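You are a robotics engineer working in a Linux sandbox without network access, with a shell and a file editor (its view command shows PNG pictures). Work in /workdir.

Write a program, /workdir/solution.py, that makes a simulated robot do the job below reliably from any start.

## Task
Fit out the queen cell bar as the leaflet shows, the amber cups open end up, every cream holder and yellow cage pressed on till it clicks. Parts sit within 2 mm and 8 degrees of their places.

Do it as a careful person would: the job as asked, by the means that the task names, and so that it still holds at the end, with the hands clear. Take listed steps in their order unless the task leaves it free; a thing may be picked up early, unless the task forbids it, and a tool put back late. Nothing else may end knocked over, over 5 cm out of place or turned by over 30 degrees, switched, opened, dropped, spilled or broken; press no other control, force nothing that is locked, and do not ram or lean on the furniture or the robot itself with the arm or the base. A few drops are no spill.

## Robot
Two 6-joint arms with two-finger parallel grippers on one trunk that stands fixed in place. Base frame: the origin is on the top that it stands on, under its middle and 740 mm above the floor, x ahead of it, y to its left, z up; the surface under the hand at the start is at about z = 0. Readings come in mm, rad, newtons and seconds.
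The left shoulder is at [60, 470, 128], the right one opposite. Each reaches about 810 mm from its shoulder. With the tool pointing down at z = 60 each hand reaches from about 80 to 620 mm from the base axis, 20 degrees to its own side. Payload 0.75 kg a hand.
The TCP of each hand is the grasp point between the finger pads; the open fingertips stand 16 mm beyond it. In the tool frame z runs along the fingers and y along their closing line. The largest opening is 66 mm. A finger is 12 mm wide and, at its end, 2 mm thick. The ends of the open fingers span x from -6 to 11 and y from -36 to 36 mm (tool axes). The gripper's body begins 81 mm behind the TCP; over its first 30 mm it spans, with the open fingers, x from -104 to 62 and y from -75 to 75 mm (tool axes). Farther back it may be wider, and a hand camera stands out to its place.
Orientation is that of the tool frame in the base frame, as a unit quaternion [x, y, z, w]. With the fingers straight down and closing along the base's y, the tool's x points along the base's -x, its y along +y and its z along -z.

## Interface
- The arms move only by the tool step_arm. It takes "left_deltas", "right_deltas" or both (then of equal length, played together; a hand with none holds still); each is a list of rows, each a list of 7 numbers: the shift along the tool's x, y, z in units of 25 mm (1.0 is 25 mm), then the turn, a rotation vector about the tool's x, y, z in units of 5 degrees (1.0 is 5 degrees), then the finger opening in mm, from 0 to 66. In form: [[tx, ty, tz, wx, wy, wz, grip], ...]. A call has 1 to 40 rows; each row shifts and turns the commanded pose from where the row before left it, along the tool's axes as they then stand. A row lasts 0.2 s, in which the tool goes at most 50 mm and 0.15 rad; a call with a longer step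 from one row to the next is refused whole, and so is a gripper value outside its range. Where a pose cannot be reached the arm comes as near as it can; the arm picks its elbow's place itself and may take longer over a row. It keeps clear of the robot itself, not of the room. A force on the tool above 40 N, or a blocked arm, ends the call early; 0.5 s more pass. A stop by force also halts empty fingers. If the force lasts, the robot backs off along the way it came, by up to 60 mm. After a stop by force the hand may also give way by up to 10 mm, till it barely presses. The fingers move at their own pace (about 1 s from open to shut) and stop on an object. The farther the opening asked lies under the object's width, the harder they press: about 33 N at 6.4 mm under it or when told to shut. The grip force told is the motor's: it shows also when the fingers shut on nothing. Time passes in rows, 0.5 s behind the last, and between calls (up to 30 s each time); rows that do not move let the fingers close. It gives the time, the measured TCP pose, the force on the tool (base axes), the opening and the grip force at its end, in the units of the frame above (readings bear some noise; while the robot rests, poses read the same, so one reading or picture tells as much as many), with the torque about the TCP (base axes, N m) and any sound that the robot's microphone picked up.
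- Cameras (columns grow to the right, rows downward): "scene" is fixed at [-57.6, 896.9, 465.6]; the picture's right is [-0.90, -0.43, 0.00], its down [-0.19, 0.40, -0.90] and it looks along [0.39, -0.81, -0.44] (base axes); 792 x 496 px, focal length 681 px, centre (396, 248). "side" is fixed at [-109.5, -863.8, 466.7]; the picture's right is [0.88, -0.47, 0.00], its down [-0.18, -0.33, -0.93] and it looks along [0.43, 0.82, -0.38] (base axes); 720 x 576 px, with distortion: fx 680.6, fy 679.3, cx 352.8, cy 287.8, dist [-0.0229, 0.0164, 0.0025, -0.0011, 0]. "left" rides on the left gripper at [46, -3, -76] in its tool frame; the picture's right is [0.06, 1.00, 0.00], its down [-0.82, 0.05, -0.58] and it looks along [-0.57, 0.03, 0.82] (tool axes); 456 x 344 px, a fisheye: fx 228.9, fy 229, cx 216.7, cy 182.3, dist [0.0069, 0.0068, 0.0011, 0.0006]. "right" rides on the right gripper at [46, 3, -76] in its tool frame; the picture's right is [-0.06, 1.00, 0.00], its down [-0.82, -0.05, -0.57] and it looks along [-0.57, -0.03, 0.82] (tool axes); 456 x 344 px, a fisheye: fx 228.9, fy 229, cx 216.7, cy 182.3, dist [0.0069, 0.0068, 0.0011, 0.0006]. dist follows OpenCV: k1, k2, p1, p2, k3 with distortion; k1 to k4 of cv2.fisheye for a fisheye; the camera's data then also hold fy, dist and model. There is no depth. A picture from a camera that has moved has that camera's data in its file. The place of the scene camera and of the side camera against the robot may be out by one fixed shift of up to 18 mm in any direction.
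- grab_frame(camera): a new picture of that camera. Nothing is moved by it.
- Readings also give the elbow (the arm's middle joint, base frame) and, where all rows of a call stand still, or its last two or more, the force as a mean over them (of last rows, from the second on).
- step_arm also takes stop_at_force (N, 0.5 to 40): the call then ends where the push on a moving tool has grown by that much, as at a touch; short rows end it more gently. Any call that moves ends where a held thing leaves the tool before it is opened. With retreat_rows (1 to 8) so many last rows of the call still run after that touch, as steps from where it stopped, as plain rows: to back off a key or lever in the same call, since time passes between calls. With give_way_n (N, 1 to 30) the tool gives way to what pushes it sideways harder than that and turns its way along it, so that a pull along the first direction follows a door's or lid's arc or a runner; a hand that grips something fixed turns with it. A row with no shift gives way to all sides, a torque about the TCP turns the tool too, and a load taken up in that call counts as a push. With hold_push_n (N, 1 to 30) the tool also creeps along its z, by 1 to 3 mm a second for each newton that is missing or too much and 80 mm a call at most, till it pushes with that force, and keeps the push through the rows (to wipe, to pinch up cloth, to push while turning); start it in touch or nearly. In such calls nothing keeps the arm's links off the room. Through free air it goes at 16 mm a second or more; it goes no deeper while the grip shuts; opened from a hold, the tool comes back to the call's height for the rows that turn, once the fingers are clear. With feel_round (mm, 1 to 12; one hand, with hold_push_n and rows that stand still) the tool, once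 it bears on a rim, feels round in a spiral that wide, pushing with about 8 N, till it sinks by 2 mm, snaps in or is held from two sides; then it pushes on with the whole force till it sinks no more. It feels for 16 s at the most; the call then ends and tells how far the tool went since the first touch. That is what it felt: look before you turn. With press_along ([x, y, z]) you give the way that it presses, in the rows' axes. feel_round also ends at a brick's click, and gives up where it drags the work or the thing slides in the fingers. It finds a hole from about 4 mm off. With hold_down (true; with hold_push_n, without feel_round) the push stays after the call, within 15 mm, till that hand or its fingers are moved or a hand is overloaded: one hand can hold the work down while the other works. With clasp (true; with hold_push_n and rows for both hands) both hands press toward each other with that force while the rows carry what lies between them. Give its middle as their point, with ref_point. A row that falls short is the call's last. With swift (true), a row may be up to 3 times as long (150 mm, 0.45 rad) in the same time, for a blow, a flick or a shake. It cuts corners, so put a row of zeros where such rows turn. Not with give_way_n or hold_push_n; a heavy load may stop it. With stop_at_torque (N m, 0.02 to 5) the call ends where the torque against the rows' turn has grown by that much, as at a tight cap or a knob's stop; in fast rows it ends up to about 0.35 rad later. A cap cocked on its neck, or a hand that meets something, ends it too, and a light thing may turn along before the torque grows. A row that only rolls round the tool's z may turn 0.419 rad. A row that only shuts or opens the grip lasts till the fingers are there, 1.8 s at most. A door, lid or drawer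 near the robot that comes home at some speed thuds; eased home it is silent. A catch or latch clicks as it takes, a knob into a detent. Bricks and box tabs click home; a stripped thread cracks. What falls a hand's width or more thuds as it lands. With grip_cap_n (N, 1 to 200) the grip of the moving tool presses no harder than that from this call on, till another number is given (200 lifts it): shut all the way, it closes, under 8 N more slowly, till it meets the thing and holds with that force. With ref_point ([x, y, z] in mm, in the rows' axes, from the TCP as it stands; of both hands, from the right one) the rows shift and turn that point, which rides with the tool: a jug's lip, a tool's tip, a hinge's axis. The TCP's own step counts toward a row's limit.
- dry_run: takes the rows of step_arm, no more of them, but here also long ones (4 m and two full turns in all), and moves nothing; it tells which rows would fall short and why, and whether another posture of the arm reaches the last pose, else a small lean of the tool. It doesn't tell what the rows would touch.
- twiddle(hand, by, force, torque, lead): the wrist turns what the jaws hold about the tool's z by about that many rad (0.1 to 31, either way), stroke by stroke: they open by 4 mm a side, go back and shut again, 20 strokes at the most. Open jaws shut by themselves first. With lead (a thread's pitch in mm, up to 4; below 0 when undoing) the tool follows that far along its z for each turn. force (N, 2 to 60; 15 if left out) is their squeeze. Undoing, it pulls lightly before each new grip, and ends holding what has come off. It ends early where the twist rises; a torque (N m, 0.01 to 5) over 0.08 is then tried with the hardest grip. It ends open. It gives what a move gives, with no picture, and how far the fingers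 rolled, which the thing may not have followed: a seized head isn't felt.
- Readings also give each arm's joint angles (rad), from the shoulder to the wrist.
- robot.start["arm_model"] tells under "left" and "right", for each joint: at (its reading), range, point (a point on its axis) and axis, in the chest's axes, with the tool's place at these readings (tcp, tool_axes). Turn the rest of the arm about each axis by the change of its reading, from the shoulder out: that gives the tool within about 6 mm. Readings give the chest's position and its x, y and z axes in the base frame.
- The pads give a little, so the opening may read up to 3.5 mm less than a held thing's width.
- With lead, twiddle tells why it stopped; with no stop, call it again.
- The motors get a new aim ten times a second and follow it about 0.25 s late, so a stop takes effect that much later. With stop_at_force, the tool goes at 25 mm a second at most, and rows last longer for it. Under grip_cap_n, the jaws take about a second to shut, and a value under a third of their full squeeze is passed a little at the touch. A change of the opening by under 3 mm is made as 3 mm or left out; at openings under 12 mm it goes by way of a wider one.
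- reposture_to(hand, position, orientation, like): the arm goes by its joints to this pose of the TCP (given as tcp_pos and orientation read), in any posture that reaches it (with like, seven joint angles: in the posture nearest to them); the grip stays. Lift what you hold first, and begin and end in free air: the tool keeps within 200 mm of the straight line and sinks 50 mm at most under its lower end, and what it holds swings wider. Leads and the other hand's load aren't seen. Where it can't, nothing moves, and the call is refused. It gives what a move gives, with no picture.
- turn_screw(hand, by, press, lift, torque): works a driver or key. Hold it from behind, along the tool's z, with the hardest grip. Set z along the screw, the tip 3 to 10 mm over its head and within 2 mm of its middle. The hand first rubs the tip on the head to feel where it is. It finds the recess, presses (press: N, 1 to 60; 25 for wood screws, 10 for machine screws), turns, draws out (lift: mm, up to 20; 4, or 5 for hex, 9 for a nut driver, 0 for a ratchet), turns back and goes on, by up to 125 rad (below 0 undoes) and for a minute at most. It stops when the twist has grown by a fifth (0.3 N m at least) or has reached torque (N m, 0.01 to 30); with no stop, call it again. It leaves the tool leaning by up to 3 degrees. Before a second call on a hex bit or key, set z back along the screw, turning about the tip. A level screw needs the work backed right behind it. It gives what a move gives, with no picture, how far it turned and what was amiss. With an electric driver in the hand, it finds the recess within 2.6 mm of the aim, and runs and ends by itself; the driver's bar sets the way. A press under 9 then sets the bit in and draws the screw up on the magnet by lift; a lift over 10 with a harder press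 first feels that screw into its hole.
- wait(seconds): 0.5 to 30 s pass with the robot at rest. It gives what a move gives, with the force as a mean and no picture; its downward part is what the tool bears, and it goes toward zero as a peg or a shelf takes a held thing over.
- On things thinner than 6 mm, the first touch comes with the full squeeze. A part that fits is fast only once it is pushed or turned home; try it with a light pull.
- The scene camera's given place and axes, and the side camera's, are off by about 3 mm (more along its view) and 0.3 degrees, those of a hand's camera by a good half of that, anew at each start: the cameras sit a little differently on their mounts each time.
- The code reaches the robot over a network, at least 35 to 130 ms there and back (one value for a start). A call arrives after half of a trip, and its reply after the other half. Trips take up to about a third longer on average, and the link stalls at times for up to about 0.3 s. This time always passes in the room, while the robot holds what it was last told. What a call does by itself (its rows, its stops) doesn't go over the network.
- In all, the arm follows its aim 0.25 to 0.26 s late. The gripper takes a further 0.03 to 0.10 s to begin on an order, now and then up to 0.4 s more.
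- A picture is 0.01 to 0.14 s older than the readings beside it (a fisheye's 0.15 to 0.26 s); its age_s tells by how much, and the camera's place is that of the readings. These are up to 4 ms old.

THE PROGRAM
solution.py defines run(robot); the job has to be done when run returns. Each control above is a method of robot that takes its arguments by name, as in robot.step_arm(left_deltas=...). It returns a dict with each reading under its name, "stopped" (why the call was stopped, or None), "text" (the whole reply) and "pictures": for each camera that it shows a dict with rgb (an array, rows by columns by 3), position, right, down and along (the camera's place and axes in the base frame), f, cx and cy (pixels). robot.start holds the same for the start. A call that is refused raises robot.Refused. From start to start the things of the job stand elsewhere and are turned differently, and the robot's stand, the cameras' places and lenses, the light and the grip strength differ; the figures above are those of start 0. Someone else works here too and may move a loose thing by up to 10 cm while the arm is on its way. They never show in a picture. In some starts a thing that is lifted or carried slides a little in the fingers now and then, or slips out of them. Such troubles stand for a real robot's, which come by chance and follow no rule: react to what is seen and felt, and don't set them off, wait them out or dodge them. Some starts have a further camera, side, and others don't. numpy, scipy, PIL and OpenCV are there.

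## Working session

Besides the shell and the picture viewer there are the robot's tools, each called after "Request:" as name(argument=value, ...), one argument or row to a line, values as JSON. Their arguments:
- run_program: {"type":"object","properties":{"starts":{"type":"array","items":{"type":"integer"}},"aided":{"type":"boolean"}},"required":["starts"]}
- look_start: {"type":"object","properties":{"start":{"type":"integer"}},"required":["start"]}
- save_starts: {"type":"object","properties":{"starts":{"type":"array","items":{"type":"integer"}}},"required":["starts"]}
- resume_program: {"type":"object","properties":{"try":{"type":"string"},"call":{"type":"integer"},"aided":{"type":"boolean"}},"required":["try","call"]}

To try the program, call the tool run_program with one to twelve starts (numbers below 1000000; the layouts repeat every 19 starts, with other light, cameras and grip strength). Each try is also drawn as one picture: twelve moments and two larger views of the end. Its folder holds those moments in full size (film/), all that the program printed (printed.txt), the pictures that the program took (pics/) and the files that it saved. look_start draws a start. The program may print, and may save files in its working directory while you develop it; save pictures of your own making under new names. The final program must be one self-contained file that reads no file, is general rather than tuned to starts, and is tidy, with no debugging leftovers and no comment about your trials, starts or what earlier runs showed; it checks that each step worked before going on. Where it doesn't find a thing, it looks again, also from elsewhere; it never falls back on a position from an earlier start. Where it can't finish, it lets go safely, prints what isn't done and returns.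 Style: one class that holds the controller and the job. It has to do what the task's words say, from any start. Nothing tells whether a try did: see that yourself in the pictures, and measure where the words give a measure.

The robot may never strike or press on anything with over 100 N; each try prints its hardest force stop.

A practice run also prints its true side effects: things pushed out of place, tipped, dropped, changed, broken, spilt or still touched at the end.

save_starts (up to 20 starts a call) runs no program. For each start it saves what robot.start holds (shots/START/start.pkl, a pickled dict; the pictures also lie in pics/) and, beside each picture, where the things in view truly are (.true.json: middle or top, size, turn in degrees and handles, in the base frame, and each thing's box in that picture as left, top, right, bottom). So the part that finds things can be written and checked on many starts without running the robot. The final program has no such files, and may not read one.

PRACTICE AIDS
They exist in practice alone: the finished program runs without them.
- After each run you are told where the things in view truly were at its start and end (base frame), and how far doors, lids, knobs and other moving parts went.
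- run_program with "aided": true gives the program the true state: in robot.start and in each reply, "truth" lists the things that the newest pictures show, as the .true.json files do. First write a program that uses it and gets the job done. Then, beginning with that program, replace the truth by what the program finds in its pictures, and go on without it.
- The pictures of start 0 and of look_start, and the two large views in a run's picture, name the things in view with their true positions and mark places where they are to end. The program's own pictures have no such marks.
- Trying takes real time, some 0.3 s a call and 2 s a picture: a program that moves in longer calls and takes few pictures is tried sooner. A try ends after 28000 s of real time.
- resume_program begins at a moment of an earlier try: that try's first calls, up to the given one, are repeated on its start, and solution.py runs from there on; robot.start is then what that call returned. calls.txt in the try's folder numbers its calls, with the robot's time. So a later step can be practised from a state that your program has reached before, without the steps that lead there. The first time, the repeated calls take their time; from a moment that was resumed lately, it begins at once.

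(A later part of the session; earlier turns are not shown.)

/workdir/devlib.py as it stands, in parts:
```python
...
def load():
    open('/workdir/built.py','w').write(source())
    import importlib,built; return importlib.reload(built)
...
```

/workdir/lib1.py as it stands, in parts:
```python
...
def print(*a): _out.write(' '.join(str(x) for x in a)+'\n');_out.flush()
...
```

```bash
cd /workdir && ls && wc -l src/*.py && cat devlib.py && cat src/10_head.py
```

```text
D1.pkl
D2.pkl
D3.pkl
built.py
cal1.py
devlib.py
dv.py
e1.py
e2.py
e3.py
fg.py
fg2.py
fr.py
fr2.py
jig0.py
jig1.py
jig2.py
kin.py
lib0.py
lib1.py
mont.py
pics
runs
shots
solution.py
src
start0
top.py
v
  103 src/10_head.py
  204 src/20_arm.py
  234 src/30_view.py
  541 total
import pickle, glob, sys, time, os, numpy as np
np.set_printoptions(precision=2,suppress=True,linewidth=200)
def source(): return ''.join(open(f).read() for f in sorted(glob.glob('/workdir/src/*.py')))
def load():
    open('/workdir/built.py','w').write(source())
    import importlib,built; return importlib.reload(built)
class Fake:
    def __init__(s,start): s.start=start
"""Fits out the queen cell bar: holders on the studs, cups in the holders, cages over the cups."""
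import itertools
from types import SimpleNamespace as Record

import cv2
import numpy as np
from scipy import ndimage
from scipy.spatial.transform import Rotation

HANDS = ("left", "right")
MOVING_JOINTS = [0, 1, 3, 4, 5, 6]
EX, EY, UP = np.eye(3)
TOOL_DOWN = np.diag([-1.0, 1.0, -1.0])

# The arm: masses in kg, give of the joints in rad per N m, their slack in rad (bare, per N m).
LINK_MASSES = (0.8, 0.7, 0.8)
JOINT_GIVE = np.array([0.0, 3.4, 2.8, 0.0, 0.0, 0.0]) * 1e-3
JOINT_SLACK = np.array([4.8, 2.5, 6.8, 2.2, 1.5, 4.0]) * 1e-3
SLACK_PER_LOAD = np.array([0.0, 1.35, 0.0, 0.0, 0.0, 0.0]) * 1e-3
# Spread of the calibration's unknowns: joint offsets, joint flex, camera shift, camera turn.
CALIBRATION_SPREAD = np.r_[0.02, 0.02, 0.02, 0.05, 0.05, 0.07, 0.001, 0.002, 0.005, 0.005,
                           [2.0] * 3, [0.004] * 3]

# One finger's outline as its camera sees it (tool frame, y from the pad's face, mm):
# outer knuckle, near corner of the tip, far corner of the tip, far edge of the pad.
FINGER_OUTLINE = np.array([[17.6, 19.3, -30.5], [7.6, 0.0, 18.0], [-2.0, 0.0, 18.0], [-20.6, 4.5, -43.3]])

# The jig in its own frame (y along the bar), as boxes: y of the middle, half x, half y, foot, top.
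JIG_FOOT = 5.0
SOCKET_YS = (-75.0, -25.0, 25.0, 75.0)
JIG_BOXES = np.array([[0, 34.3, 144.1, 0, 19.3], [0, 13.1, 129.7, 19.3, 31.6]]
                     + [[y, 12.3, 12.35, 31.6, 32.8] for y in SOCKET_YS]
                     + [[y, 27.8, 7.8, 32.5, 34.5] for y in (-116, 116)]) + [0, 0, 0, JIG_FOOT, JIG_FOOT]
PLATE_TOP = JIG_BOXES[2, 4]


def unit(v):
    v = np.asarray(v, float)
    return v / np.maximum(np.linalg.norm(v, axis=-1, keepdims=True), 1e-12)


def turn(vector):
    """The rotation matrix of a rotation vector."""
    return cv2.Rodrigues(np.asarray(vector, float))[0]


def turn_of(matrix):
    return Rotation.from_matrix(matrix).as_rotvec()


def about(axis, degrees):
    return turn(np.radians(degrees) * np.asarray(axis, float))


def angle_between(a, b):
    return np.degrees(np.arccos(np.clip(np.dot(unit(a), unit(b)), -1, 1)))


def nearest_rotation(matrix):
    u, _, vt = np.linalg.svd(np.asarray(matrix, float))
    return u @ vt


def jacobian(function, x, steps):
    """The function's value at x and its derivatives by forward differences."""
    value = function(x)
    columns = [(function(x + step * e) - value) / step for step, e in zip(steps, np.eye(len(x)))]
    return value, np.array(columns).T


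def sample(image, pixels, interpolation=cv2.INTER_LINEAR):
    pixels = np.asarray(pixels, np.float32)
    return cv2.remap(image, pixels[..., 0], pixels[..., 1], interpolation)


def to_pixels(lens, points):
    """Projects points of the camera's frame through a fisheye."""
    radius = np.maximum(np.hypot(points[..., 0], points[..., 1]), 1e-9)
    theta = np.arctan2(radius, points[..., 2])
    bent = theta * np.polyval([*lens.dist[::-1], 1.0], theta ** 2)
    return points[..., :2] * (bent / radius)[..., None] * lens.focal + lens.centre


def to_rays(lens, pixels):
    flat = (np.asarray(pixels, float) - lens.centre) / lens.focal
    bent = np.maximum(np.linalg.norm(flat, axis=-1), 1e-9)
    theta = bent
    for _ in range(8):
        theta = bent / np.polyval([*lens.dist[::-1], 1.0], theta ** 2)
    return np.concatenate([flat * (np.sin(theta) / bent)[..., None], np.cos(theta)[..., None]], -1)


def rays_hit_box(points, eye, low, high):
    """Tells for each point whether the box lies between it and the eye."""
    way = eye - points + 1e-9
    first, second = (low - points) / way, (high - points) / way
    enter, leave = np.minimum(first, second).max(1), np.maximum(first, second).min(1)
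    return (enter < leave) & (leave > 0) & (enter < 1)


class Setback(Exception):
    """A step did not work; the job looks again and goes on."""
```

```bash
cd /workdir && cat src/20_arm.py
```

```text
class QueenCellBar:
    """The controller of both arms and the job."""

    def __init__(self, robot):
        self.robot = robot
        self.reply = robot.start
        self.arms = {hand: self.build_arm(hand) for hand in HANDS}
        self.jig = None
        self.jig_sightings = []
        self.fitted = {kind: [False] * 4 for kind in ("holder", "cup", "cage")}

    # ------------------------------------------------------------------ kinematics

    def build_arm(self, hand):
        """Takes an arm's dimensions from the robot's own model."""
        start = self.robot.start
        model = start["arm_model"][hand]
        chest = np.array(start["chest axes"], float).T
        points = np.array(model["point"], float)[MOVING_JOINTS] @ chest.T + start["chest position"]
        tcp = chest @ model["tcp"] + start["chest position"]
        shoulder, elbow, wrist = points[1], points[2], points[4]
        upper = np.linalg.norm(elbow - shoulder)
        side = chest @ model["axis"][1]
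        lean = np.arctan2((elbow - shoulder) @ np.cross(side, UP), (elbow - shoulder)[2])
        arm = Record(hand=hand, shoulder=shoulder, upper=upper, fore=np.linalg.norm(wrist - elbow),
                     tool=np.linalg.norm(tcp - wrist), crank=lean - model["at"][1],
                     sense=np.sign(model["axis"][0][2]), limits=np.array(model["range"])[MOVING_JOINTS],
                     calibration=np.zeros(len(CALIBRATION_SPREAD)), finger_fit=None,
                     bias=np.zeros(6), play=np.zeros(6), grip=66.0, held=None, lens=None)
        arm.q = self.read_joints(arm)
        arm.command = arm.q + self.sag(arm, arm.q)
        return arm

    @staticmethod
    def chain(arm, q):
        """The tool's place and axes at these joint angles, with a point and the axis of each joint."""
        base = turn(UP * arm.sense * q[0])
        side = base[:, 1]
        elbow = arm.shoulder + arm.upper * (base @ [np.sin(q[1] + arm.crank), 0, np.cos(q[1] + arm.crank)])
        fore = base @ turn(EY * (q[1] + q[2])) @ turn(UP * arm.sense * q[3])
        wrist = elbow + arm.fore * fore[:, 2]
        axes = fore @ turn(EY * q[4]) @ turn(UP * arm.sense * q[5])
        return (wrist + arm.tool * axes[:, 2], axes,
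                np.array([arm.shoulder, arm.shoulder, elbow, wrist, wrist, wrist]),
                np.array([UP * arm.sense, side, side, fore[:, 2] * arm.sense, fore[:, 1], axes[:, 2] * arm.sense]))

    @staticmethod
    def postures(arm, place, axes):
        """Both sets of joint angles (wrist bent either way) that reach a pose; none if it is too far."""
        reach = place - arm.tool * axes[:, 2] - arm.shoulder
        span, a, b = np.linalg.norm(reach), arm.upper, arm.fore
        if not abs(a - b) + 1 < span < a + b - 1e-3:
            return []
        heading, slope = np.arctan2(reach[1], reach[0]), np.arctan2(np.hypot(*reach[:2]), reach[2])
        shoulder = slope - np.arccos((a * a + span * span - b * b) / (2 * a * span)) - arm.crank
        fore = slope + np.arccos((b * b + span * span - a * a) / (2 * b * span))
        w = (turn(UP * heading) @ turn(EY * fore)).T @ axes
        bend = np.arccos(np.clip(w[2, 2], -1, 1))
        return [np.array([arm.sense * heading, shoulder, fore - shoulder,
                          arm.sense * np.arctan2(s * w[1, 2], s * w[0, 2]), s * bend,
                          arm.sense * np.arctan2(s * w[2, 1], -s * w[2, 0])]) for s in (1, -1)]

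    def nearest_posture(self, arm, place, axes, like):
        found = [like + (q - like + np.pi) % (2 * np.pi) - np.pi for q in self.postures(arm, place, axes)]
        return min(found, key=lambda q: np.abs(q - like).sum(), default=None)

    def loads(self, arm, q):
        """The torque that the arm's own weight puts on each joint, in N m."""
        place, axes, points, joint_axes = self.chain(arm, q)
        centres = (0.4 * points[1] + 0.6 * points[2], (points[2] + points[4]) / 2, place - 110 * axes[:, 2])
        torques = np.zeros(6)
        for mass, centre, carriers in zip(LINK_MASSES, centres, (2, 3, 6)):
            lever = (centre - points[:carriers]) * 9.81e-3 * mass
            torques[:carriers] += lever[:, 0] * joint_axes[:carriers, 1] - lever[:, 1] * joint_axes[:carriers, 0]
        return torques

    def sag(self, arm, q):
        return -JOINT_GIVE * self.loads(arm, q)

    def slack(self, arm, q):
        return JOINT_SLACK + SLACK_PER_LOAD * np.abs(self.loads(arm, q))

    def joint_errors(self, arm, q, calibration=None):
        """How far the links truly stand from the motors' readings."""
        calibration = arm.calibration if calibration is None else calibration
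        return calibration[:6] + np.r_[0, calibration[6:10], 0] * self.loads(arm, q)

    def pose(self, arm, q=None, calibration=None):
        """The tool's true place and axes at these readings (by default the present ones)."""
        q = arm.q if q is None else q
        return self.chain(arm, q + self.joint_errors(arm, q, calibration))[:2]

    def solve(self, arm, place, axes, like=None):
        """The readings at which the tool truly has this pose, or None."""
        like = arm.q if like is None else like
        q = self.nearest_posture(arm, place, axes, like + arm.calibration[:6])
        return None if q is None else q - self.joint_errors(arm, q)

    def read_joints(self, arm):
        """The joint readings, refined by the finer reading of the tool's pose."""
        rough = np.array(self.reply[f"{arm.hand}_joint angles"], float)[MOVING_JOINTS]
        axes = Rotation.from_quat(self.reply[f"{arm.hand}_orientation"]).as_matrix()
        return self.refine_joints(arm, rough, np.array(self.reply[f"{arm.hand}_tcp_pos"], float), axes, 0.002)

    def refine_joints(self, arm, rough, place, axes, axes_spread):
        now, now_axes, points, joint_axes = self.chain(arm, rough)
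        rows = np.r_[np.cross(joint_axes, now - points).T / 0.1, joint_axes.T / axes_spread, np.eye(6) / 0.002]
        gaps = np.r_[(place - now) / 0.1, turn_of(axes @ now_axes.T) / axes_spread, np.zeros(6)]
        return rough + np.linalg.lstsq(rows, gaps, rcond=None)[0]

    # ------------------------------------------------------------------ motion

    def take(self, reply):
        """Notes a reply's readings, and where each joint stands within its slack."""
        self.reply = reply
        for arm in self.arms.values():
            arm.q = self.read_joints(arm)
            lag, slack = arm.command - arm.q - self.sag(arm, arm.q), self.slack(arm, arm.q)
            arm.play = np.clip(lag - arm.bias, -slack, slack)
            arm.bias = np.clip(lag - arm.play, -0.03, 0.03)
        return reply

    def opening(self, arm):
        return self.reply[f"{arm.hand}_opening"]

    def send(self, arm, commands, rest=0, **options):
        """Plays a list of joint commands as rows of step_arm, then some rows that stand still."""
        commands = list(commands) + [commands[-1] if len(commands) else arm.command] * rest
        for first in range(0, len(commands), 40):
            batch = commands[first:first + 40]
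            poses = [self.chain(arm, q)[:2] for q in [arm.command] + batch]
            rows = [[*(axes.T @ (end - start) / 25), *(np.degrees(turn_of(axes.T @ end_axes)) / 5), arm.grip]
                    for (start, axes), (end, end_axes) in zip(poses, poses[1:])]
            reply = self.robot.step_arm(**{f"{arm.hand}_deltas": np.array(rows).tolist()}, **options)
            arm.command = batch[-1]
            self.take(reply)
            if reply["stopped"]:
                break
        return self.reply

    def aim_for(self, arm, q, motion):
        """The command that brings the joints to q, each coming from the side that its motion tells."""
        play = np.where(np.abs(motion) > 4e-4, np.sign(motion) * self.slack(arm, q), arm.play)
        return q + self.sag(arm, q) + arm.bias + play

    def follow(self, arm, path, **options):
        """Moves along a list of joint readings."""
        return self.send(arm, [self.aim_for(arm, q, q - arm.q) for q in path], **options)

    def line(self, arm, place, axes, step, start=None):
        """Joint readings along a straight line to a pose, step mm apart at most."""
        q = arm.q if start is None else start
        here, here_axes = self.pose(arm, q)
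        swing = turn_of(axes @ here_axes.T)
        count = int(max(np.linalg.norm(place - here) / step, np.linalg.norm(swing) / 0.08)) + 1
        path = []
        for share in np.arange(1, count + 1) / count:
            q = self.solve(arm, here + share * (place - here), turn(share * swing) @ here_axes, q)
            if q is None:
                raise Setback("a place is out of reach")
            path.append(q)
        return path

    def glide(self, arm, place, axes=None, step=12.0, **options):
        return self.follow(arm, self.line(arm, place, self.pose(arm)[1] if axes is None else axes, step), **options)

    def reposture(self, arm, q):
        """Goes by the joints to these readings; this also makes the commanded pose known again."""
        command = q + self.sag(arm, q)
        place, axes = self.chain(arm, command)[:2]
        reply = self.robot.reposture_to(hand=arm.hand, position=place.tolist(),
                                        orientation=Rotation.from_matrix(axes).as_quat().tolist(),
                                        like=np.insert(command, 2, 0.0).tolist())
        arm.command, arm.bias = command, np.zeros(6)
        return self.take(reply)

    def settle(self, arm, place, axes, tip, tolerance=0.4, height_tolerance=1.0, tries=10):
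        """Nudges the joints till a point of the tool lies where that pose would put it."""
        goal = place + axes @ tip
        weights = np.r_[1, 1, tolerance / height_tolerance, [25.0] * 3]
        for attempt in range(tries + 1):
            here, here_axes, points, joint_axes = self.chain(arm, arm.q + self.joint_errors(arm, arm.q))
            point = here + here_axes @ tip
            error = np.r_[goal - point, turn_of(axes @ here_axes.T)]
            if attempt == tries or (np.linalg.norm(error[:2]) < tolerance and abs(error[2]) < height_tolerance
                                    and np.linalg.norm(error[3:]) < 0.025):
                return error[:3]
            rates = np.r_[np.cross(joint_axes, point - points).T, joint_axes.T] * weights[:, None]
            choices = []
            for used in itertools.product((0, 1), repeat=3):
                free = np.array(used + (1, 1, 1), bool)
                motion = np.zeros(6)
                motion[free] = np.linalg.solve(rates[:, free].T @ rates[:, free] + 30 * np.eye(free.sum()),
                                               rates[:, free].T @ (error * weights))
                reversals = (motion[:3] * arm.play[:3] < 0).sum()
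                cost = ((rates @ motion - error * weights) ** 2).sum() + (0.3 * sum(used) + reversals) * tolerance ** 2
                choices.append((cost, motion))
            motion = min(choices, key=lambda choice: choice[0])[1]
            self.send(arm, [self.aim_for(arm, arm.q + motion, motion)])

    def set_grip(self, arm, opening, **options):
        arm.grip = float(opening)
        return self.send(arm, [], rest=2, **options)
```

```bash
cd /workdir && cat src/30_view.py; cat lib1.py; cat mont.py
```

```text
    # ------------------------------------------------------------------ pictures

    def look(self, arm):
        """A picture of this hand's camera, once the arm is at rest."""
        self.send(arm, [], rest=1)
        return self.make_view(arm, self.robot.grab_frame(camera=arm.hand)["pictures"][arm.hand])

    def make_view(self, arm, picture):
        place = np.array(picture["position"], float)
        axes = nearest_rotation(np.array([picture["right"], picture["down"], picture["along"]]).T)
        image = np.asarray(picture["rgb"], np.float32)
        if arm.lens is None:
            tcp, tool_axes = self.chain(arm, arm.q)[:2]
            lens = Record(focal=np.array([picture["f"], picture["fy"]]), dist=list(picture["dist"]),
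                          centre=np.array([picture["cx"], picture["cy"]]),
                          place=tool_axes.T @ (place - tcp), axes=tool_axes.T @ axes)
            lens.rays = to_rays(lens, np.moveaxis(np.indices(image.shape[:2])[::-1], 0, -1))
            arm.lens = lens
        tool_axes = axes @ arm.lens.axes.T
        q = self.refine_joints(arm, arm.q, place - tool_axes @ arm.lens.place, tool_axes, 0.0003)
        view = Record(arm=arm, lens=arm.lens, q=q, image=image, opening=self.opening(arm))
        return self.place_view(view)

    def mount(self, arm, calibration=None):
        """The camera's true place and axes in the tool's frame."""
        calibration = arm.calibration if calibration is None else calibration
        return arm.lens.place + calibration[10:13], turn(calibration[13:16]) @ arm.lens.axes

    def camera_pose(self, arm, q, calibration=None):
        tcp, tool_axes = self.pose(arm, q, calibration)
        place, axes = self.mount(arm, calibration)
        return tcp + tool_axes @ place, tool_axes @ axes

    def place_view(self, view):
        """Gives a view the camera pose that the calibration now tells, and a mask of what the fingers leave free."""
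        view.eye, view.axes = self.camera_pose(view.arm, view.q)
        view.free = self.free_pixels(view.arm, view.opening, margin=1.0 if view.arm.finger_fit else 3.5)
        return view

    def free_pixels(self, arm, opening, margin):
        eye, axes = self.mount(arm)
        ahead = unit(axes[:, 2] * [1, 0, 1])
        frame = np.array([EY, np.cross(ahead, EY), ahead]).T
        rays = arm.lens.rays @ axes.T @ frame
        across, down = np.moveaxis(rays[..., :2] / np.maximum(rays[..., 2:], 1e-3), -1, 0)
        free = arm.lens.rays[..., 2] > np.cos(np.radians(57))
        for side in (-1, 1):
            outline = ((FINGER_OUTLINE + [0, opening / 2, 0]) * [1, side, 1] - eye) @ frame
            knuckle, near, far, heel = outline[:, :2] / outline[:, 2:] * [side, 1]
            beyond = far + 4 * (heel - far)
            slack = margin / 100
            inner = np.interp(down, [near[1], far[1], beyond[1]], [near[0], far[0], beyond[0]])
            upper = np.interp(side * across, [near[0], knuckle[0]], [near[1], knuckle[1] - 0.01])
            free &= (side * across < inner - slack) | (down < upper - slack)
        return free

    @staticmethod
    def project(view, points):
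        return to_pixels(view.lens, (np.asarray(points, float) - view.eye) @ view.axes)

    @staticmethod
    def is_free(view, pixels):
        return sample(view.free.astype(np.uint8), np.atleast_2d(pixels)[None] if np.ndim(pixels) < 3 else pixels,
                      cv2.INTER_NEAREST).reshape(np.shape(pixels)[:-1]) > 0

    @staticmethod
    def find_edges(view, pixels, normals, reach):
        """Along each normal, the offset and height of the steepest rise in brightness."""
        offsets = np.arange(-reach - 1, reach + 1.01, 0.5)
        profiles = sample(view.image[..., 1], pixels[:, None] + offsets[:, None] * normals[:, None], cv2.INTER_CUBIC)
        rises = profiles[:, 2:] - profiles[:, :-2]
        best = rises[:, 1:-1].argmax(1) + 1
        before, peak, after = (rises[np.arange(len(pixels)), best + k] for k in (-1, 0, 1))
        shift = 0.25 * (before - after) / np.minimum(before - 2 * peak + after, -1e-6)
        return offsets[best + 1] + np.clip(shift, -0.5, 0.5), np.where((peak >= before) & (peak >= after), peak, 0)

    def fit_edges(self, view, points, tangents, brighter, camera, prior, reaches, usable):
        """Fits the six numbers of camera(x) so that the model's edges meet those in the picture."""
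        def pixels_of(x, these):
            eye, axes = camera(x)
            return to_pixels(view.lens, (these - eye) @ axes)

        x = np.zeros(6)
        for reach in reaches:
            pixels = pixels_of(x, points)
            normals = unit(pixels_of(x, points + tangents) - pixels)[:, ::-1] * [1, -1]
            normals *= np.sign(((pixels_of(x, points + brighter) - pixels) * normals).sum(1))[:, None]
            offsets, rises = self.find_edges(view, pixels, normals, reach)
            tried = usable(pixels + normals * (reach + 1)) & usable(pixels - normals * (reach + 1))
            good = tried & (rises > 4)
            if good.sum() < 12:
                return None
            found = (pixels + normals * offsets[:, None])[good]
            for _ in range(4):
                gaps, rates = jacobian(lambda y: ((pixels_of(y, points[good]) - found) * normals[good]).sum(1),
                                       x, [1e-2] * 3 + [1e-4] * 3)
                weights = 1 / (1 + (gaps / (reach / 4)) ** 2) / (0.5 * reach) ** 2
                information = rates.T @ (rates * weights[:, None])
                x = x - np.linalg.solve(information + prior, rates.T @ (gaps * weights) + prior @ x)
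        close = (np.abs(gaps) < 0.7).sum()
        return Record(x=x, information=information, prior=prior, count=close, share=close / tried.sum())

    # ------------------------------------------------------------------ the jig and the calibration

    def fit_fingers(self, view):
        """Finds from the open fingers' outline how the camera sits on the gripper."""
        points, tangents, outward = [], [], []
        for side in (-1, 1):
            outline = (FINGER_OUTLINE + [0, view.opening / 2, 0]) * [1, side, 1]
            for a, b, shares, away in ((0, 1, np.linspace(0.35, 0.95, 14), EX), (1, 2, np.linspace(0.25, 0.75, 5), -side * EY),
                                       (2, 3, np.linspace(0.05, 0.8, 18), -side * EY)):
                points += [outline[a] + share * (outline[b] - outline[a]) for share in shares]
                tangents += [unit(outline[b] - outline[a])] * len(shares)
                outward += [away] * len(shares)
        arm = view.arm
        return self.fit_edges(view, np.array(points), np.array(tangents), np.array(outward),
                              lambda x: self.mount(arm, np.r_[np.zeros(10), x]), np.diag(CALIBRATION_SPREAD[10:] ** -2),
                              (12, 6, 3, 2), lambda pixels: np.ones(len(pixels), bool))

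    def jig_edges(self, eye, hiding=()):
        """Points on the jig's contrasting edges that an eye sees, their directions and their brighter sides."""
        base_ys = np.arange(-140, 141, 5.0)
        gap_ys = np.r_[[y + d for y in (-50, 0, 50) for d in range(-9, 10, 3)],
                       [y + d for y in (-98, 98) for d in range(-6, 7, 3)]]
        across = np.arange(-9, 10, 3.0)
        edges = [(0, 0, -1, base_ys[np.abs(base_ys) > 48], 1), (0, 0, 1, base_ys, 1)]
        for side in (-1, 1):
            edges += [(0, 1, side, np.arange(-30, 31, 5.0), 1), (1, 0, side, gap_ys, -1), (1, 1, side, across, -1)]
            edges += [(box, 1, side, across, 1) for box in range(2, 6)]
            for box in (6, 7):
                edges += [(box, 1, side, np.array([-25, -22, -19, 19, 22, 25]), -1), (box, 0, side, np.arange(-5, 6, 3.3), -1)]
        points, outward, brighter, owners = [], [], [], []
        for box, axis, side, spots, sign in edges:
            middle, half_x, half_y, foot, top = JIG_BOXES[box]
            normal = side * np.eye(3)[axis]
            face = middle * EY + normal * (half_x, half_y)[axis]
            height = foot if (eye - face) @ normal > 0 else top
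            points += [face + spot * np.eye(3)[1 - axis] + height * UP for spot in spots]
            outward += [normal] * len(spots)
            brighter += [sign * normal] * len(spots)
            owners += [box] * len(spots)
        points, owners, seen = np.array(points), np.array(owners), np.ones(len(points), bool)
        studs = [[y, 7, 7, PLATE_TOP, PLATE_TOP + 7] for y in SOCKET_YS]
        for box, (middle, half_x, half_y, foot, top) in enumerate([*JIG_BOXES, *studs, *hiding]):
            margin = np.where((owners == box) | (box < 2) | ((owners == 1) & (box < 6)), -0.2, 1.0)[:, None]
            seen &= ~rays_hit_box(points, eye, np.array([-half_x, middle - half_y, foot]) - margin,
                                  np.array([half_x, middle + half_y, top]) + margin)
        return points[seen], np.cross(UP, np.array(outward)[seen]), np.array(brighter)[seen]

    @staticmethod
    def jig_frame(jig):
        return np.array([jig[0], jig[1], 0.0]), turn(UP * jig[2])

    def socket(self, index):
        """The middle of a socket plate's top."""
        origin, axes = self.jig_frame(self.jig)
        return origin + axes @ [0, SOCKET_YS[index], PLATE_TOP]

    def seek_jig(self, view):
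        """Seeks the jig anywhere in a picture, by its plan. Gives a score and its place and turn."""
        cell, height = 3.0, PLATE_TOP - 5
        xs, ys = np.arange(-100, 700, cell), np.arange(-600, 600, cell)
        pixels = self.project(view, np.stack([*np.meshgrid(xs, ys, indexing="ij"), np.full((len(xs), len(ys)), height)], -1))
        free = self.is_free(view, pixels).astype(np.float32)
        plan = np.log(sample(view.image[..., 1], pixels) + 5)
        plan = np.clip(plan - np.median(plan[free > 0]), -1.0, 0) * free
        grid = np.stack(np.meshgrid(*[np.arange(-55, 56) * cell] * 2, indexing="ij"), -1)
        best = (0.0, None)
        for yaw in np.radians(np.arange(-88, 90, 4)):
            x, y = np.abs(np.moveaxis(grid @ turn(UP * yaw)[:2, :2], -1, 0))
            base, bar = (x < 35) & (y < 145), (x < 13) & (y < 130)
            light = bar & (np.abs(np.abs(y - 50) - 25) > 12)
            weights = -1.0 * base + 4.0 * light + 0.8 * ((x < 50) & (y < 160) & (x > 38))
            scores = cv2.filter2D(plan, -1, (weights / base.sum()).astype(np.float32), borderType=cv2.BORDER_CONSTANT)
            i, j = np.unravel_index(scores.argmax(), scores.shape)
            if scores[i, j] > best[0]:
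                best = (scores[i, j], np.array([xs[i], ys[j], yaw]))
        return best

    def fit_jig(self, view, jig, spread, search=0, hiding=()):
        """The camera's pose in the jig's frame; spread is how far (mm, rad) it may be from the expected one."""
        origin, jig_axes = self.jig_frame(jig)
        eye, axes = jig_axes.T @ (view.eye - origin), jig_axes.T @ view.axes
        points, tangents, brighter = self.jig_edges(eye, hiding)
        if search:
            shifts = np.array(list(itertools.product(range(-search, search + 1), repeat=2)))
            sides = [to_pixels(view.lens, (points + 3 * sign * brighter - eye) @ axes) + shifts[:, None] for sign in (1, -1)]
            contrast = sample(view.image[..., 1], sides[0]) - sample(view.image[..., 1], sides[1])
            du, dv = shifts[(contrast * self.is_free(view, sides[0]) * self.is_free(view, sides[1])).sum(1).argmax()]
            axes = axes @ turn(np.array([dv, -du, 0]) / view.lens.focal[0])
        fit = self.fit_edges(view, points, tangents, brighter, lambda x: (eye + x[:3], turn(x[3:]) @ axes),
                             np.diag(np.repeat(spread, 3) ** -2.0), (5, 4, 3, 2, 1.5) if search else (4, 2.5, 1.5),
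                             lambda pixels: self.is_free(view, pixels))
        if fit is None or fit.count < 45 or fit.share < 0.6:
            return None
        fit.eye, fit.axes, fit.arm, fit.q = eye + fit.x[:3], turn(fit.x[3:]) @ axes, view.arm, view.q
        return fit

    def calibrate(self):
        """Solves for both arms' errors and the jig's place from all sightings of the jig and the fingers."""
        size = len(CALIBRATION_SPREAD)
        state = np.r_[self.arms["left"].calibration, self.arms["right"].calibration, self.jig]
        prior = np.diag(np.r_[CALIBRATION_SPREAD, CALIBRATION_SPREAD, 1e3, 1e3, 1.0] ** -2.0)
        scatter = np.diag(np.repeat([0.4, 0.0015], 3) ** 2)
        steps = np.r_[CALIBRATION_SPREAD * 1e-3, 1e-2, 1e-2, 1e-5]
        for _ in range(3):
            normal, slope = prior.copy(), prior @ np.r_[state[:-3], 0, 0, 0]
            for k, arm in enumerate(self.arms.values()):
                if arm.finger_fit:
                    own = slice(k * size + 10, k * size + 16)
                    normal[own, own] += arm.finger_fit.information
                    slope[own] += arm.finger_fit.information @ (state[own] - arm.finger_fit.x)
            for fit in self.jig_sightings:
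                def gap(unknowns):
                    eye, axes = self.camera_pose(fit.arm, fit.q, unknowns[:size])
                    origin, jig_axes = self.jig_frame(unknowns[size:])
                    return np.r_[jig_axes.T @ (eye - origin) - fit.eye, turn_of(jig_axes.T @ axes @ fit.axes.T)]

                own = np.r_[np.arange(size) + size * HANDS.index(fit.arm.hand), 2 * size + np.arange(3)]
                error, rates = jacobian(gap, state[own], steps)
                weight = np.linalg.inv(np.linalg.inv(fit.information + 1e-6 * np.eye(6)) + scatter)
                fit.misfit = error @ weight @ error
                weight /= 1 + fit.misfit / 200 if len(self.jig_sightings) > 6 and fit.settled else 1
                fit.settled = True
                normal[np.ix_(own, own)] += rates.T @ weight @ rates
                slope[own] += rates.T @ weight @ error
            state = state - np.linalg.solve(normal, slope)
        self.arms["left"].calibration, self.arms["right"].calibration, self.jig = np.split(state, [size, 2 * size])

    def note_jig(self, fit):
        fit.settled = False
        self.jig_sightings.append(fit)
        self.calibrate()
import sys
_out=open('out.txt','w')
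def print(*a): _out.write(' '.join(str(x) for x in a)+'\n');_out.flush()
np.set_printoptions(precision=2,suppress=True,linewidth=200)
IDX=[0,1,3,4,5,6]
def fk0(c,q):
    s=1 if c=='left' else -1
    P0=np.array([[60,470*s,80],[60,470*s,128],[119.5,470*s,428],[119.5,470*s,628],[119.5,470*s,728],[119.5,470*s,833.]])
    A0=np.array([[0,0,-s],[0,1,0],[0,1,0],[0,0,-s],[0,1,0],[0,0,-s]],float)
    R=np.eye(3);t=np.zeros(3);P=[];A=[]
    for a,c_,x in zip(A0,P0,q):
        P.append(R@c_+t);A.append(R@a)
        Q=Rot.from_rotvec(a*x).as_matrix();t=R@(c_-Q@c_)+t;R=R@Q
    return R@np.array([119.5,470*s,927.8])+t,R,np.array(P),np.array(A)
def ik(c,p,R,q):
    for i in range(10):
        p2,R2,P,A=fk0(c,q)
        J=np.r_[np.cross(A,p2-P).T,A.T]
        q=q+np.clip(np.linalg.solve(J,np.r_[p-p2,Rot.from_matrix(R@R2.T).as_rotvec()]),-.4,.4)
    return q
def qm(b,h): return ik(h,*b.pose(h),np.array(b.last[h+'_joint angles'])[IDX])
def repo(b,h,p,R):
    t=time.time();t0=b.last['t']
    b.last=b.r.reposture_to(hand=h,position=[float(x) for x in p],orientation=[float(x) for x in Rot.from_matrix(R).as_quat()],like=b.last[h+'_joint angles'])
    b.cmd[h]=(np.array(p,float),R);b.rec('repo',b.last)
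    print('repo',h,b.pose(h)[0]-p,'dt',b.last['t']-t0,'real',time.time()-t,b.last['stopped'])
import sys
from PIL import Image, ImageDraw
def mont(files,out,cols,scale=1.0,labels=None):
    ims=[Image.open(f).convert('RGB') if isinstance(f,str) else f for f in files]
    ims=[i.resize((int(i.width*scale),int(i.height*scale)),Image.LANCZOS) for i in ims]
    w=max(i.width for i in ims);h=max(i.height for i in ims)
    rows=(len(ims)+cols-1)//cols
    M=Image.new('RGB',(w*cols,h*rows))
    d=ImageDraw.Draw(M)
    for k,i in enumerate(ims):
        M.paste(i,((k%cols)*w,(k//cols)*h))
        d.text(((k%cols)*w+3,(k//cols)*h+3),str(labels[k] if labels else (files[k] if isinstance(files[k],str) else k)),fill=(0,255,255))
    M.save(out)
if __name__=='__main__':
    mont(sys.argv[4:],sys.argv[1],int(sys.argv[2]),float(sys.argv[3]))
```

View /workdir/start0/pics/000_scene.png

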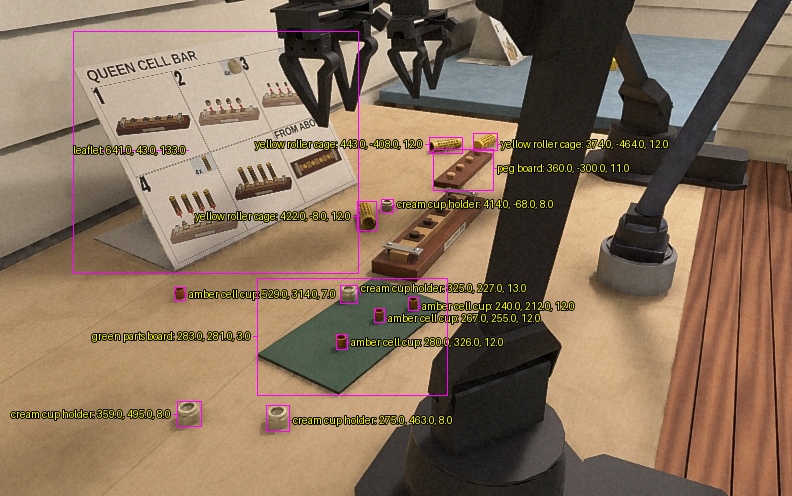

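```bash
cd /workdir && ls start0/pics runs runs/003_start0 | head -60; cat shots/0/pics/000_scene.true.json | head -c 2500; ls v | head -80
```

```text
runs:
002_start16
003_start0
004_start0
004_start1
004_start19
005_start1

runs/003_start0:
calls.txt
film
film.png
log.pkl
pics
printed.txt
solution.py

start0/pics:
000_left.json
000_left.png
000_right.json
000_right.png
000_scene.json
000_scene.png
000_side.json
000_side.png
{"time_s": 0.0, "things": [{"name": "amber cell cup", "centre": [529.0, 314.0, 7.0], "size": [12.0, 12.0, 13.0], "yaw": -157.0, "tilt": 0, "foot_top_z": [0.0, 13.0], "box": [174, 287, 185, 300]}, {"name": "amber cell cup", "centre": [280.0, 326.0, 12.0], "size": [12.0, 12.0, 13.0], "yaw": -144.0, "tilt": 0, "foot_top_z": [5.0, 18.0], "box": [336, 334, 347, 349]}, {"name": "amber cell cup", "centre": [267.0, 255.0, 12.0], "size": [12.0, 12.0, 13.0], "yaw": -161.0, "tilt": 0, "foot_top_z": [5.0, 18.0], "box": [374, 308, 384, 322]}, {"name": "amber cell cup", "centre": [240.0, 212.0, 12.0], "size": [12.0, 12.0, 13.0], "yaw": -100.0, "tilt": 0, "foot_top_z": [5.0, 18.0], "box": [408, 297, 418, 310]}, {"name": "cream cup holder", "centre": [359.0, 495.0, 8.0], "size": [22.0, 22.0, 16.0], "yaw": -147.0, "tilt": 0, "foot_top_z": [0.0, 16.0], "box": [177, 401, 201, 426]}, {"name": "yellow roller cage", "centre": [276.0, -359.0, 12.0], "size": [23.0, 23.0, 68.0], "yaw": 105.0, "tilt": 90, "foot_top_z": [0.0, 23.0]}, {"name": "cream cup holder", "centre": [275.0, 463.0, 8.0], "size": [22.0, 22.0, 16.0], "yaw": -74.0, "tilt": 0, "foot_top_z": [0.0, 16.0], "box": [266, 405, 289, 431]}, {"name": "yellow roller cage", "centre": [422.0, -8.0, 12.0], "size": [23.0, 23.0, 68.0], "yaw": -56.0, "tilt": 90, "foot_top_z": [0.0, 23.0], "box": [357, 201, 376, 230]}, {"name":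 "cream cup holder", "centre": [325.0, 227.0, 13.0], "size": [22.0, 22.0, 16.0], "yaw": 38.0, "tilt": 0, "foot_top_z": [5.0, 21.0], "box": [340, 285, 357, 303]}, {"name": "yellow roller cage", "centre": [443.0, -408.0, 12.0], "size": [23.0, 23.0, 68.0], "yaw": 53.0, "tilt": 90, "foot_top_z": [0.0, 23.0], "box": [429, 137, 462, 153]}, {"name": "cream cup holder", "centre": [414.0, -68.0, 8.0], "size": [22.0, 22.0, 16.0], "yaw": 120.0, "tilt": 0, "foot_top_z": [0.0, 16.0], "box": [381, 199, 393, 212]}, {"name": "yellow roller cage", "centre": [374.0, -464.0, 12.0], "size": [23.0, 23.0, 68.0], "yaw": -100.0, "tilt": 90, "foot_top_z": [0.0, 23.0], "box": [473, 133, 497, 150]}, {"name": "green parts board", "centre": [283.0, 281.0, 3.0], "size": [220.0, 120.0, 5.0], "yaw": -100.0, "tilt": 0, "foot_top_z": [0.0, 5.0], "box": [257, 278, 447, 395]}, {"name": "leaflet", "centre": [641.0, 43.0, 133.0], "size": [420.0, 193.0, 265.0], "yaw": -99.0, "tilt": 0, "foot_top_z": [0.0, 265.0], "box": [73, 31, 358, 273]}, {"name": "peg board", "centre": [360.0, -300.0, 11.0], "size": [200.0, 50.0, 22.0], "yaw": -90.0, "tilt": 0,a.png
b.png
c.png
z.png
```

```bash
cd /workdir && ls runs/003_start0/pics | head -50; python3 - <<'E'
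import pickle
L=pickle.load(open('runs/003_start0/log.pkl','rb'))
print(len(L)); 
for i,e in enumerate(L[:60]):
    print(i, e.get('tag'), list(e.get('pictures',{}).keys()) if 'pictures' in e else None, e.get('left_tcp_pos'), e.get('right_tcp_pos'))
E
cat lib0.py
```

```text
000_left.json
000_left.png
000_right.json
000_right.png
000_scene.json
000_scene.png
000_side.json
000_side.png
002_right.json
002_right.png
005_left.json
005_left.png
009_left.json
009_left.png
011_left.json
011_left.png
014_left.json
014_left.png
043_left.json
043_left.png
046_left.json
046_left.png
048_left.json
048_left.png
050_left.json
050_left.png
052_left.json
052_left.png
055_left.json
055_left.png
057_left.json
057_left.png
059_right.json
059_right.png
062_right.json
062_right.png
064_right.json
064_right.png
065_scene.json
065_scene.png
066_side.json
066_side.png
59
0 start ['scene', 'right', 'left', 'side'] [296.7, 295.4, 280.0] [349.4, -41.1, 221.7]
1 move None [296.7, 295.4, 279.9] [299.4, -329.9, 229.2]
2 pic ['right'] [296.7, 295.4, 279.9] [299.4, -329.9, 229.2]
3 move None [260.3, 153.6, 198.2] [298.6, -330.3, 228.9]
4 pic ['left'] [260.3, 153.6, 198.2] [298.6, -330.3, 228.9]
5 move None [260.6, 153.3, 198.3] [298.5, -330.4, 228.8]
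6 move None [260.6, 153.1, 198.4] [298.5, -330.4, 228.8]
7 move None [242.1, 32.9, 148.8] [298.4, -330.5, 228.7]
8 pic ['left'] [242.1, 32.9, 148.8] [298.4, -330.5, 228.7]
9 move None [243.5, 29.1, 104.9] [298.3, -330.6, 228.7]
10 pic ['left'] [243.5, 29.1, 104.9] [298.3, -330.6, 228.7]
11 move None [243.3, 29.0, 79.4] [298.3, -330.7, 228.6]
12 pic ['left'] [243.3, 29.0, 79.4] [298.3, -330.7, 228.6]
13 move None [243.3, 29.1, 77.5] [298.2, -330.7, 228.6]
14 move None [243.4, 29.1, 76.2] [298.2, -330.8, 228.6]
15 move None [245.6, 30.2, 75.0] [298.2, -330.8, 228.6]
16 move None [246.9, 31.1, 73.7] [298.1, -330.8, 228.5]
17 move None [247.4, 30.7, 73.6] [298.2, -330.8, 228.7]
18 move None [247.4, 30.7, 73.6] [298.2, -330.8, 228.7]
19 move None [247.4, 30.3, 72.9] [298.2, -330.8, 228.7]
20 move None [245.3, 30.5, 71.8] [298.1, -330.9, 228.7]
21 move None [244.4, 32.6, 68.8] [298.1, -330.9, 228.7]
22 move None [243.7, 34.0, 66.7] [298.1, -330.9, 228.7]
23 move None [242.8, 35.8, 66.2] [298.1, -331.0, 228.7]
24 move None [242.0, 37.7, 66.7] [298.1, -331.0, 228.7]
25 move None [242.0, 37.7, 66.7] [298.0, -331.0, 228.7]
26 move None [241.8, 38.1, 66.9] [298.0, -331.1, 228.7]
27 move None [242.7, 36.4, 69.2] [298.0, -331.1, 228.7]
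28 move None [243.2, 34.4, 72.6] [298.0, -331.1, 228.7]
29 move None [243.0, 34.0, 73.4] [298.0, -331.1, 228.7]
30 move None [242.8, 34.1, 74.4] [298.0, -331.2, 228.7]
31 move None [242.6, 34.5, 75.4] [298.0, -331.2, 228.7]
32 move None [242.5, 34.6, 75.8] [297.9, -331.2, 228.7]
33 move None [242.7, 33.8, 76.7] [297.9, -331.2, 228.7]
34 move None [243.0, 33.0, 76.5] [297.9, -331.3, 228.7]
35 move None [243.4, 31.5, 76.6] [297.9, -331.3, 228.7]
36 move None [244.0, 30.9, 76.5] [297.9, -331.3, 228.7]
37 move None [240.6, 31.9, 107.4] [297.9, -331.3, 228.7]
38 pic ['left'] [240.6, 31.9, 107.4] [297.9, -331.3, 228.7]
39 move None [242.7, 29.5, 101.9] [297.8, -331.3, 228.6]
40 pic ['left'] [242.7, 29.5, 101.9] [297.8, -331.3, 228.6]
41 move None [327.2, 225.5, 77.0] [297.7, -331.3, 228.7]
42 pic ['left'] [327.2, 225.5, 77.0] [297.7, -331.3, 228.7]
43 move None [327.0, 225.3, 59.4] [297.7, -331.3, 228.7]
44 pic ['left'] [327.0, 225.3, 59.4] [297.7, -331.3, 228.7]
45 move None [271.2, 255.2, 54.0] [297.7, -331.4, 228.7]
46 pic ['left'] [271.2, 255.2, 54.0] [297.7, -331.4, 228.7]
47 move None [266.6, 258.6, 94.9] [297.7, -331.4, 228.7]
48 pic ['left'] [266.6, 258.6, 94.9] [297.7, -331.4, 228.7]
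49 move None [266.7, 258.1, 95.4] [297.7, -331.4, 228.7]
50 pic ['left'] [266.7, 258.1, 95.4] [297.7, -331.4, 228.7]
51 move None [267.2, 257.9, 95.8] [275.2, -356.2, 83.1]
52 pic ['right'] [267.2, 257.9, 95.8] [275.2, -356.2, 83.1]
53 move None [267.2, 257.9, 96.1] [356.0, -301.3, 79.7]
54 pic ['right'] [267.2, 257.9, 96.1] [356.0, -301.3, 79.7]
55 move None [267.1, 257.8, 96.8] [373.1, -459.9, 68.4]
56 pic ['right'] [267.1, 257.8, 96.8] [373.1, -459.9, 68.4]
57 pic ['scene'] [267.1, 257.8, 96.8] [373.1, -459.9, 68.4]
58 pic ['side'] [267.1, 257.8, 96.8] [373.1, -459.9, 68.4]
import numpy as np, pickle, time, os
from scipy.spatial.transform import Rotation as Rot
DOWN=np.diag([-1.,1,-1])
def rz(d): return Rot.from_euler('z',d,degrees=True).as_matrix()
def ry(d): return Rot.from_euler('y',d,degrees=True).as_matrix()
def rx(d): return Rot.from_euler('x',d,degrees=True).as_matrix()
class B:
    def __init__(s,robot):
        s.r=robot; s.last=robot.start; s.log=[]
        s.cmd={h:s.pose(h) for h in('left','right')}
        s.grip={h:s.last[h+'_opening'] for h in('left','right')}
        s.grip={h:min(66,max(0,g)) for h,g in s.grip.items()}
        s.rec('start',robot.start,True)
    def pose(s,h):
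        return np.array(s.last[h+'_tcp_pos'],float),Rot.from_quat(s.last[h+'_orientation']).as_matrix()
    def rec(s,tag,rep,pics=False):
        d={k:v for k,v in rep.items() if k!='pictures'}
        d['tag']=tag; d['cmd']={h:(p.copy(),R.copy()) for h,(p,R) in s.cmd.items()}
        if pics: d['pictures']={c:dict(p) for c,p in rep['pictures'].items()}
        s.log.append(d)
    def save(s): pickle.dump(s.log,open('log.pkl','wb'))
    def move(s,h,p,R,grip=None,step=25,rot=6,still=0,tag='move',**kw):
        p0,R0=s.cmd[h]; p=np.array(p,float)
        if grip is not None: s.grip[h]=grip
        rv=Rot.from_matrix(R0.T@R).as_rotvec()
        n=int(max(1,np.ceil(np.linalg.norm(p-p0)/step),np.ceil(np.degrees(np.linalg.norm(rv))/rot)))
        rows=[];Rc=R0
        for i in range(n):
            rows.append(list(Rc.T@(p-p0)/n/25)+list(np.degrees(rv)/n/5)+[s.grip[h]])
            Rc=Rc@Rot.from_rotvec(rv/n).as_matrix()
        rows+=[[0]*6+[s.grip[h]]]*still
        rows=[[float(x) for x in r] for r in rows]
        t=time.time()
        for i in range(0,len(rows),40):
            s.last=s.r.step_arm(**{h+'_deltas':rows[i:i+40]},**kw)
            if s.last['stopped']: break
        s.cmd[h]=(p,R)
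        s.rec(tag,s.last)
        pm,Rm=s.pose(h)
        print(tag,h,'t',s.last['t'],'cmd',p.round(1),'err',(pm-p).round(1),np.degrees(Rot.from_matrix(Rm@R.T).as_rotvec()).round(1),'F',s.last[h+'_ft_force'],'op',s.last[h+'_opening'],s.last['stopped'],'real %.1f'%(time.time()-t))
        return s.last
    def pic(s,c,tag='pic'):
        t=time.time()
        r=s.r.grab_frame(camera=c); 
        s.rec(tag,{**{k:v for k,v in s.last.items() if k!='pictures'},**r},True)
        return r
```

```bash
cd /workdir && P=runs/003_start0/pics; python3 mont.py v/a.png 3 1.2 $P/011_left.png $P/014_left.png $P/048_left.png $P/050_left.png $P/052_left.png $P/055_left.png $P/059_right.png $P/062_right.png $P/064_right.png
```

```text
(no output)
```

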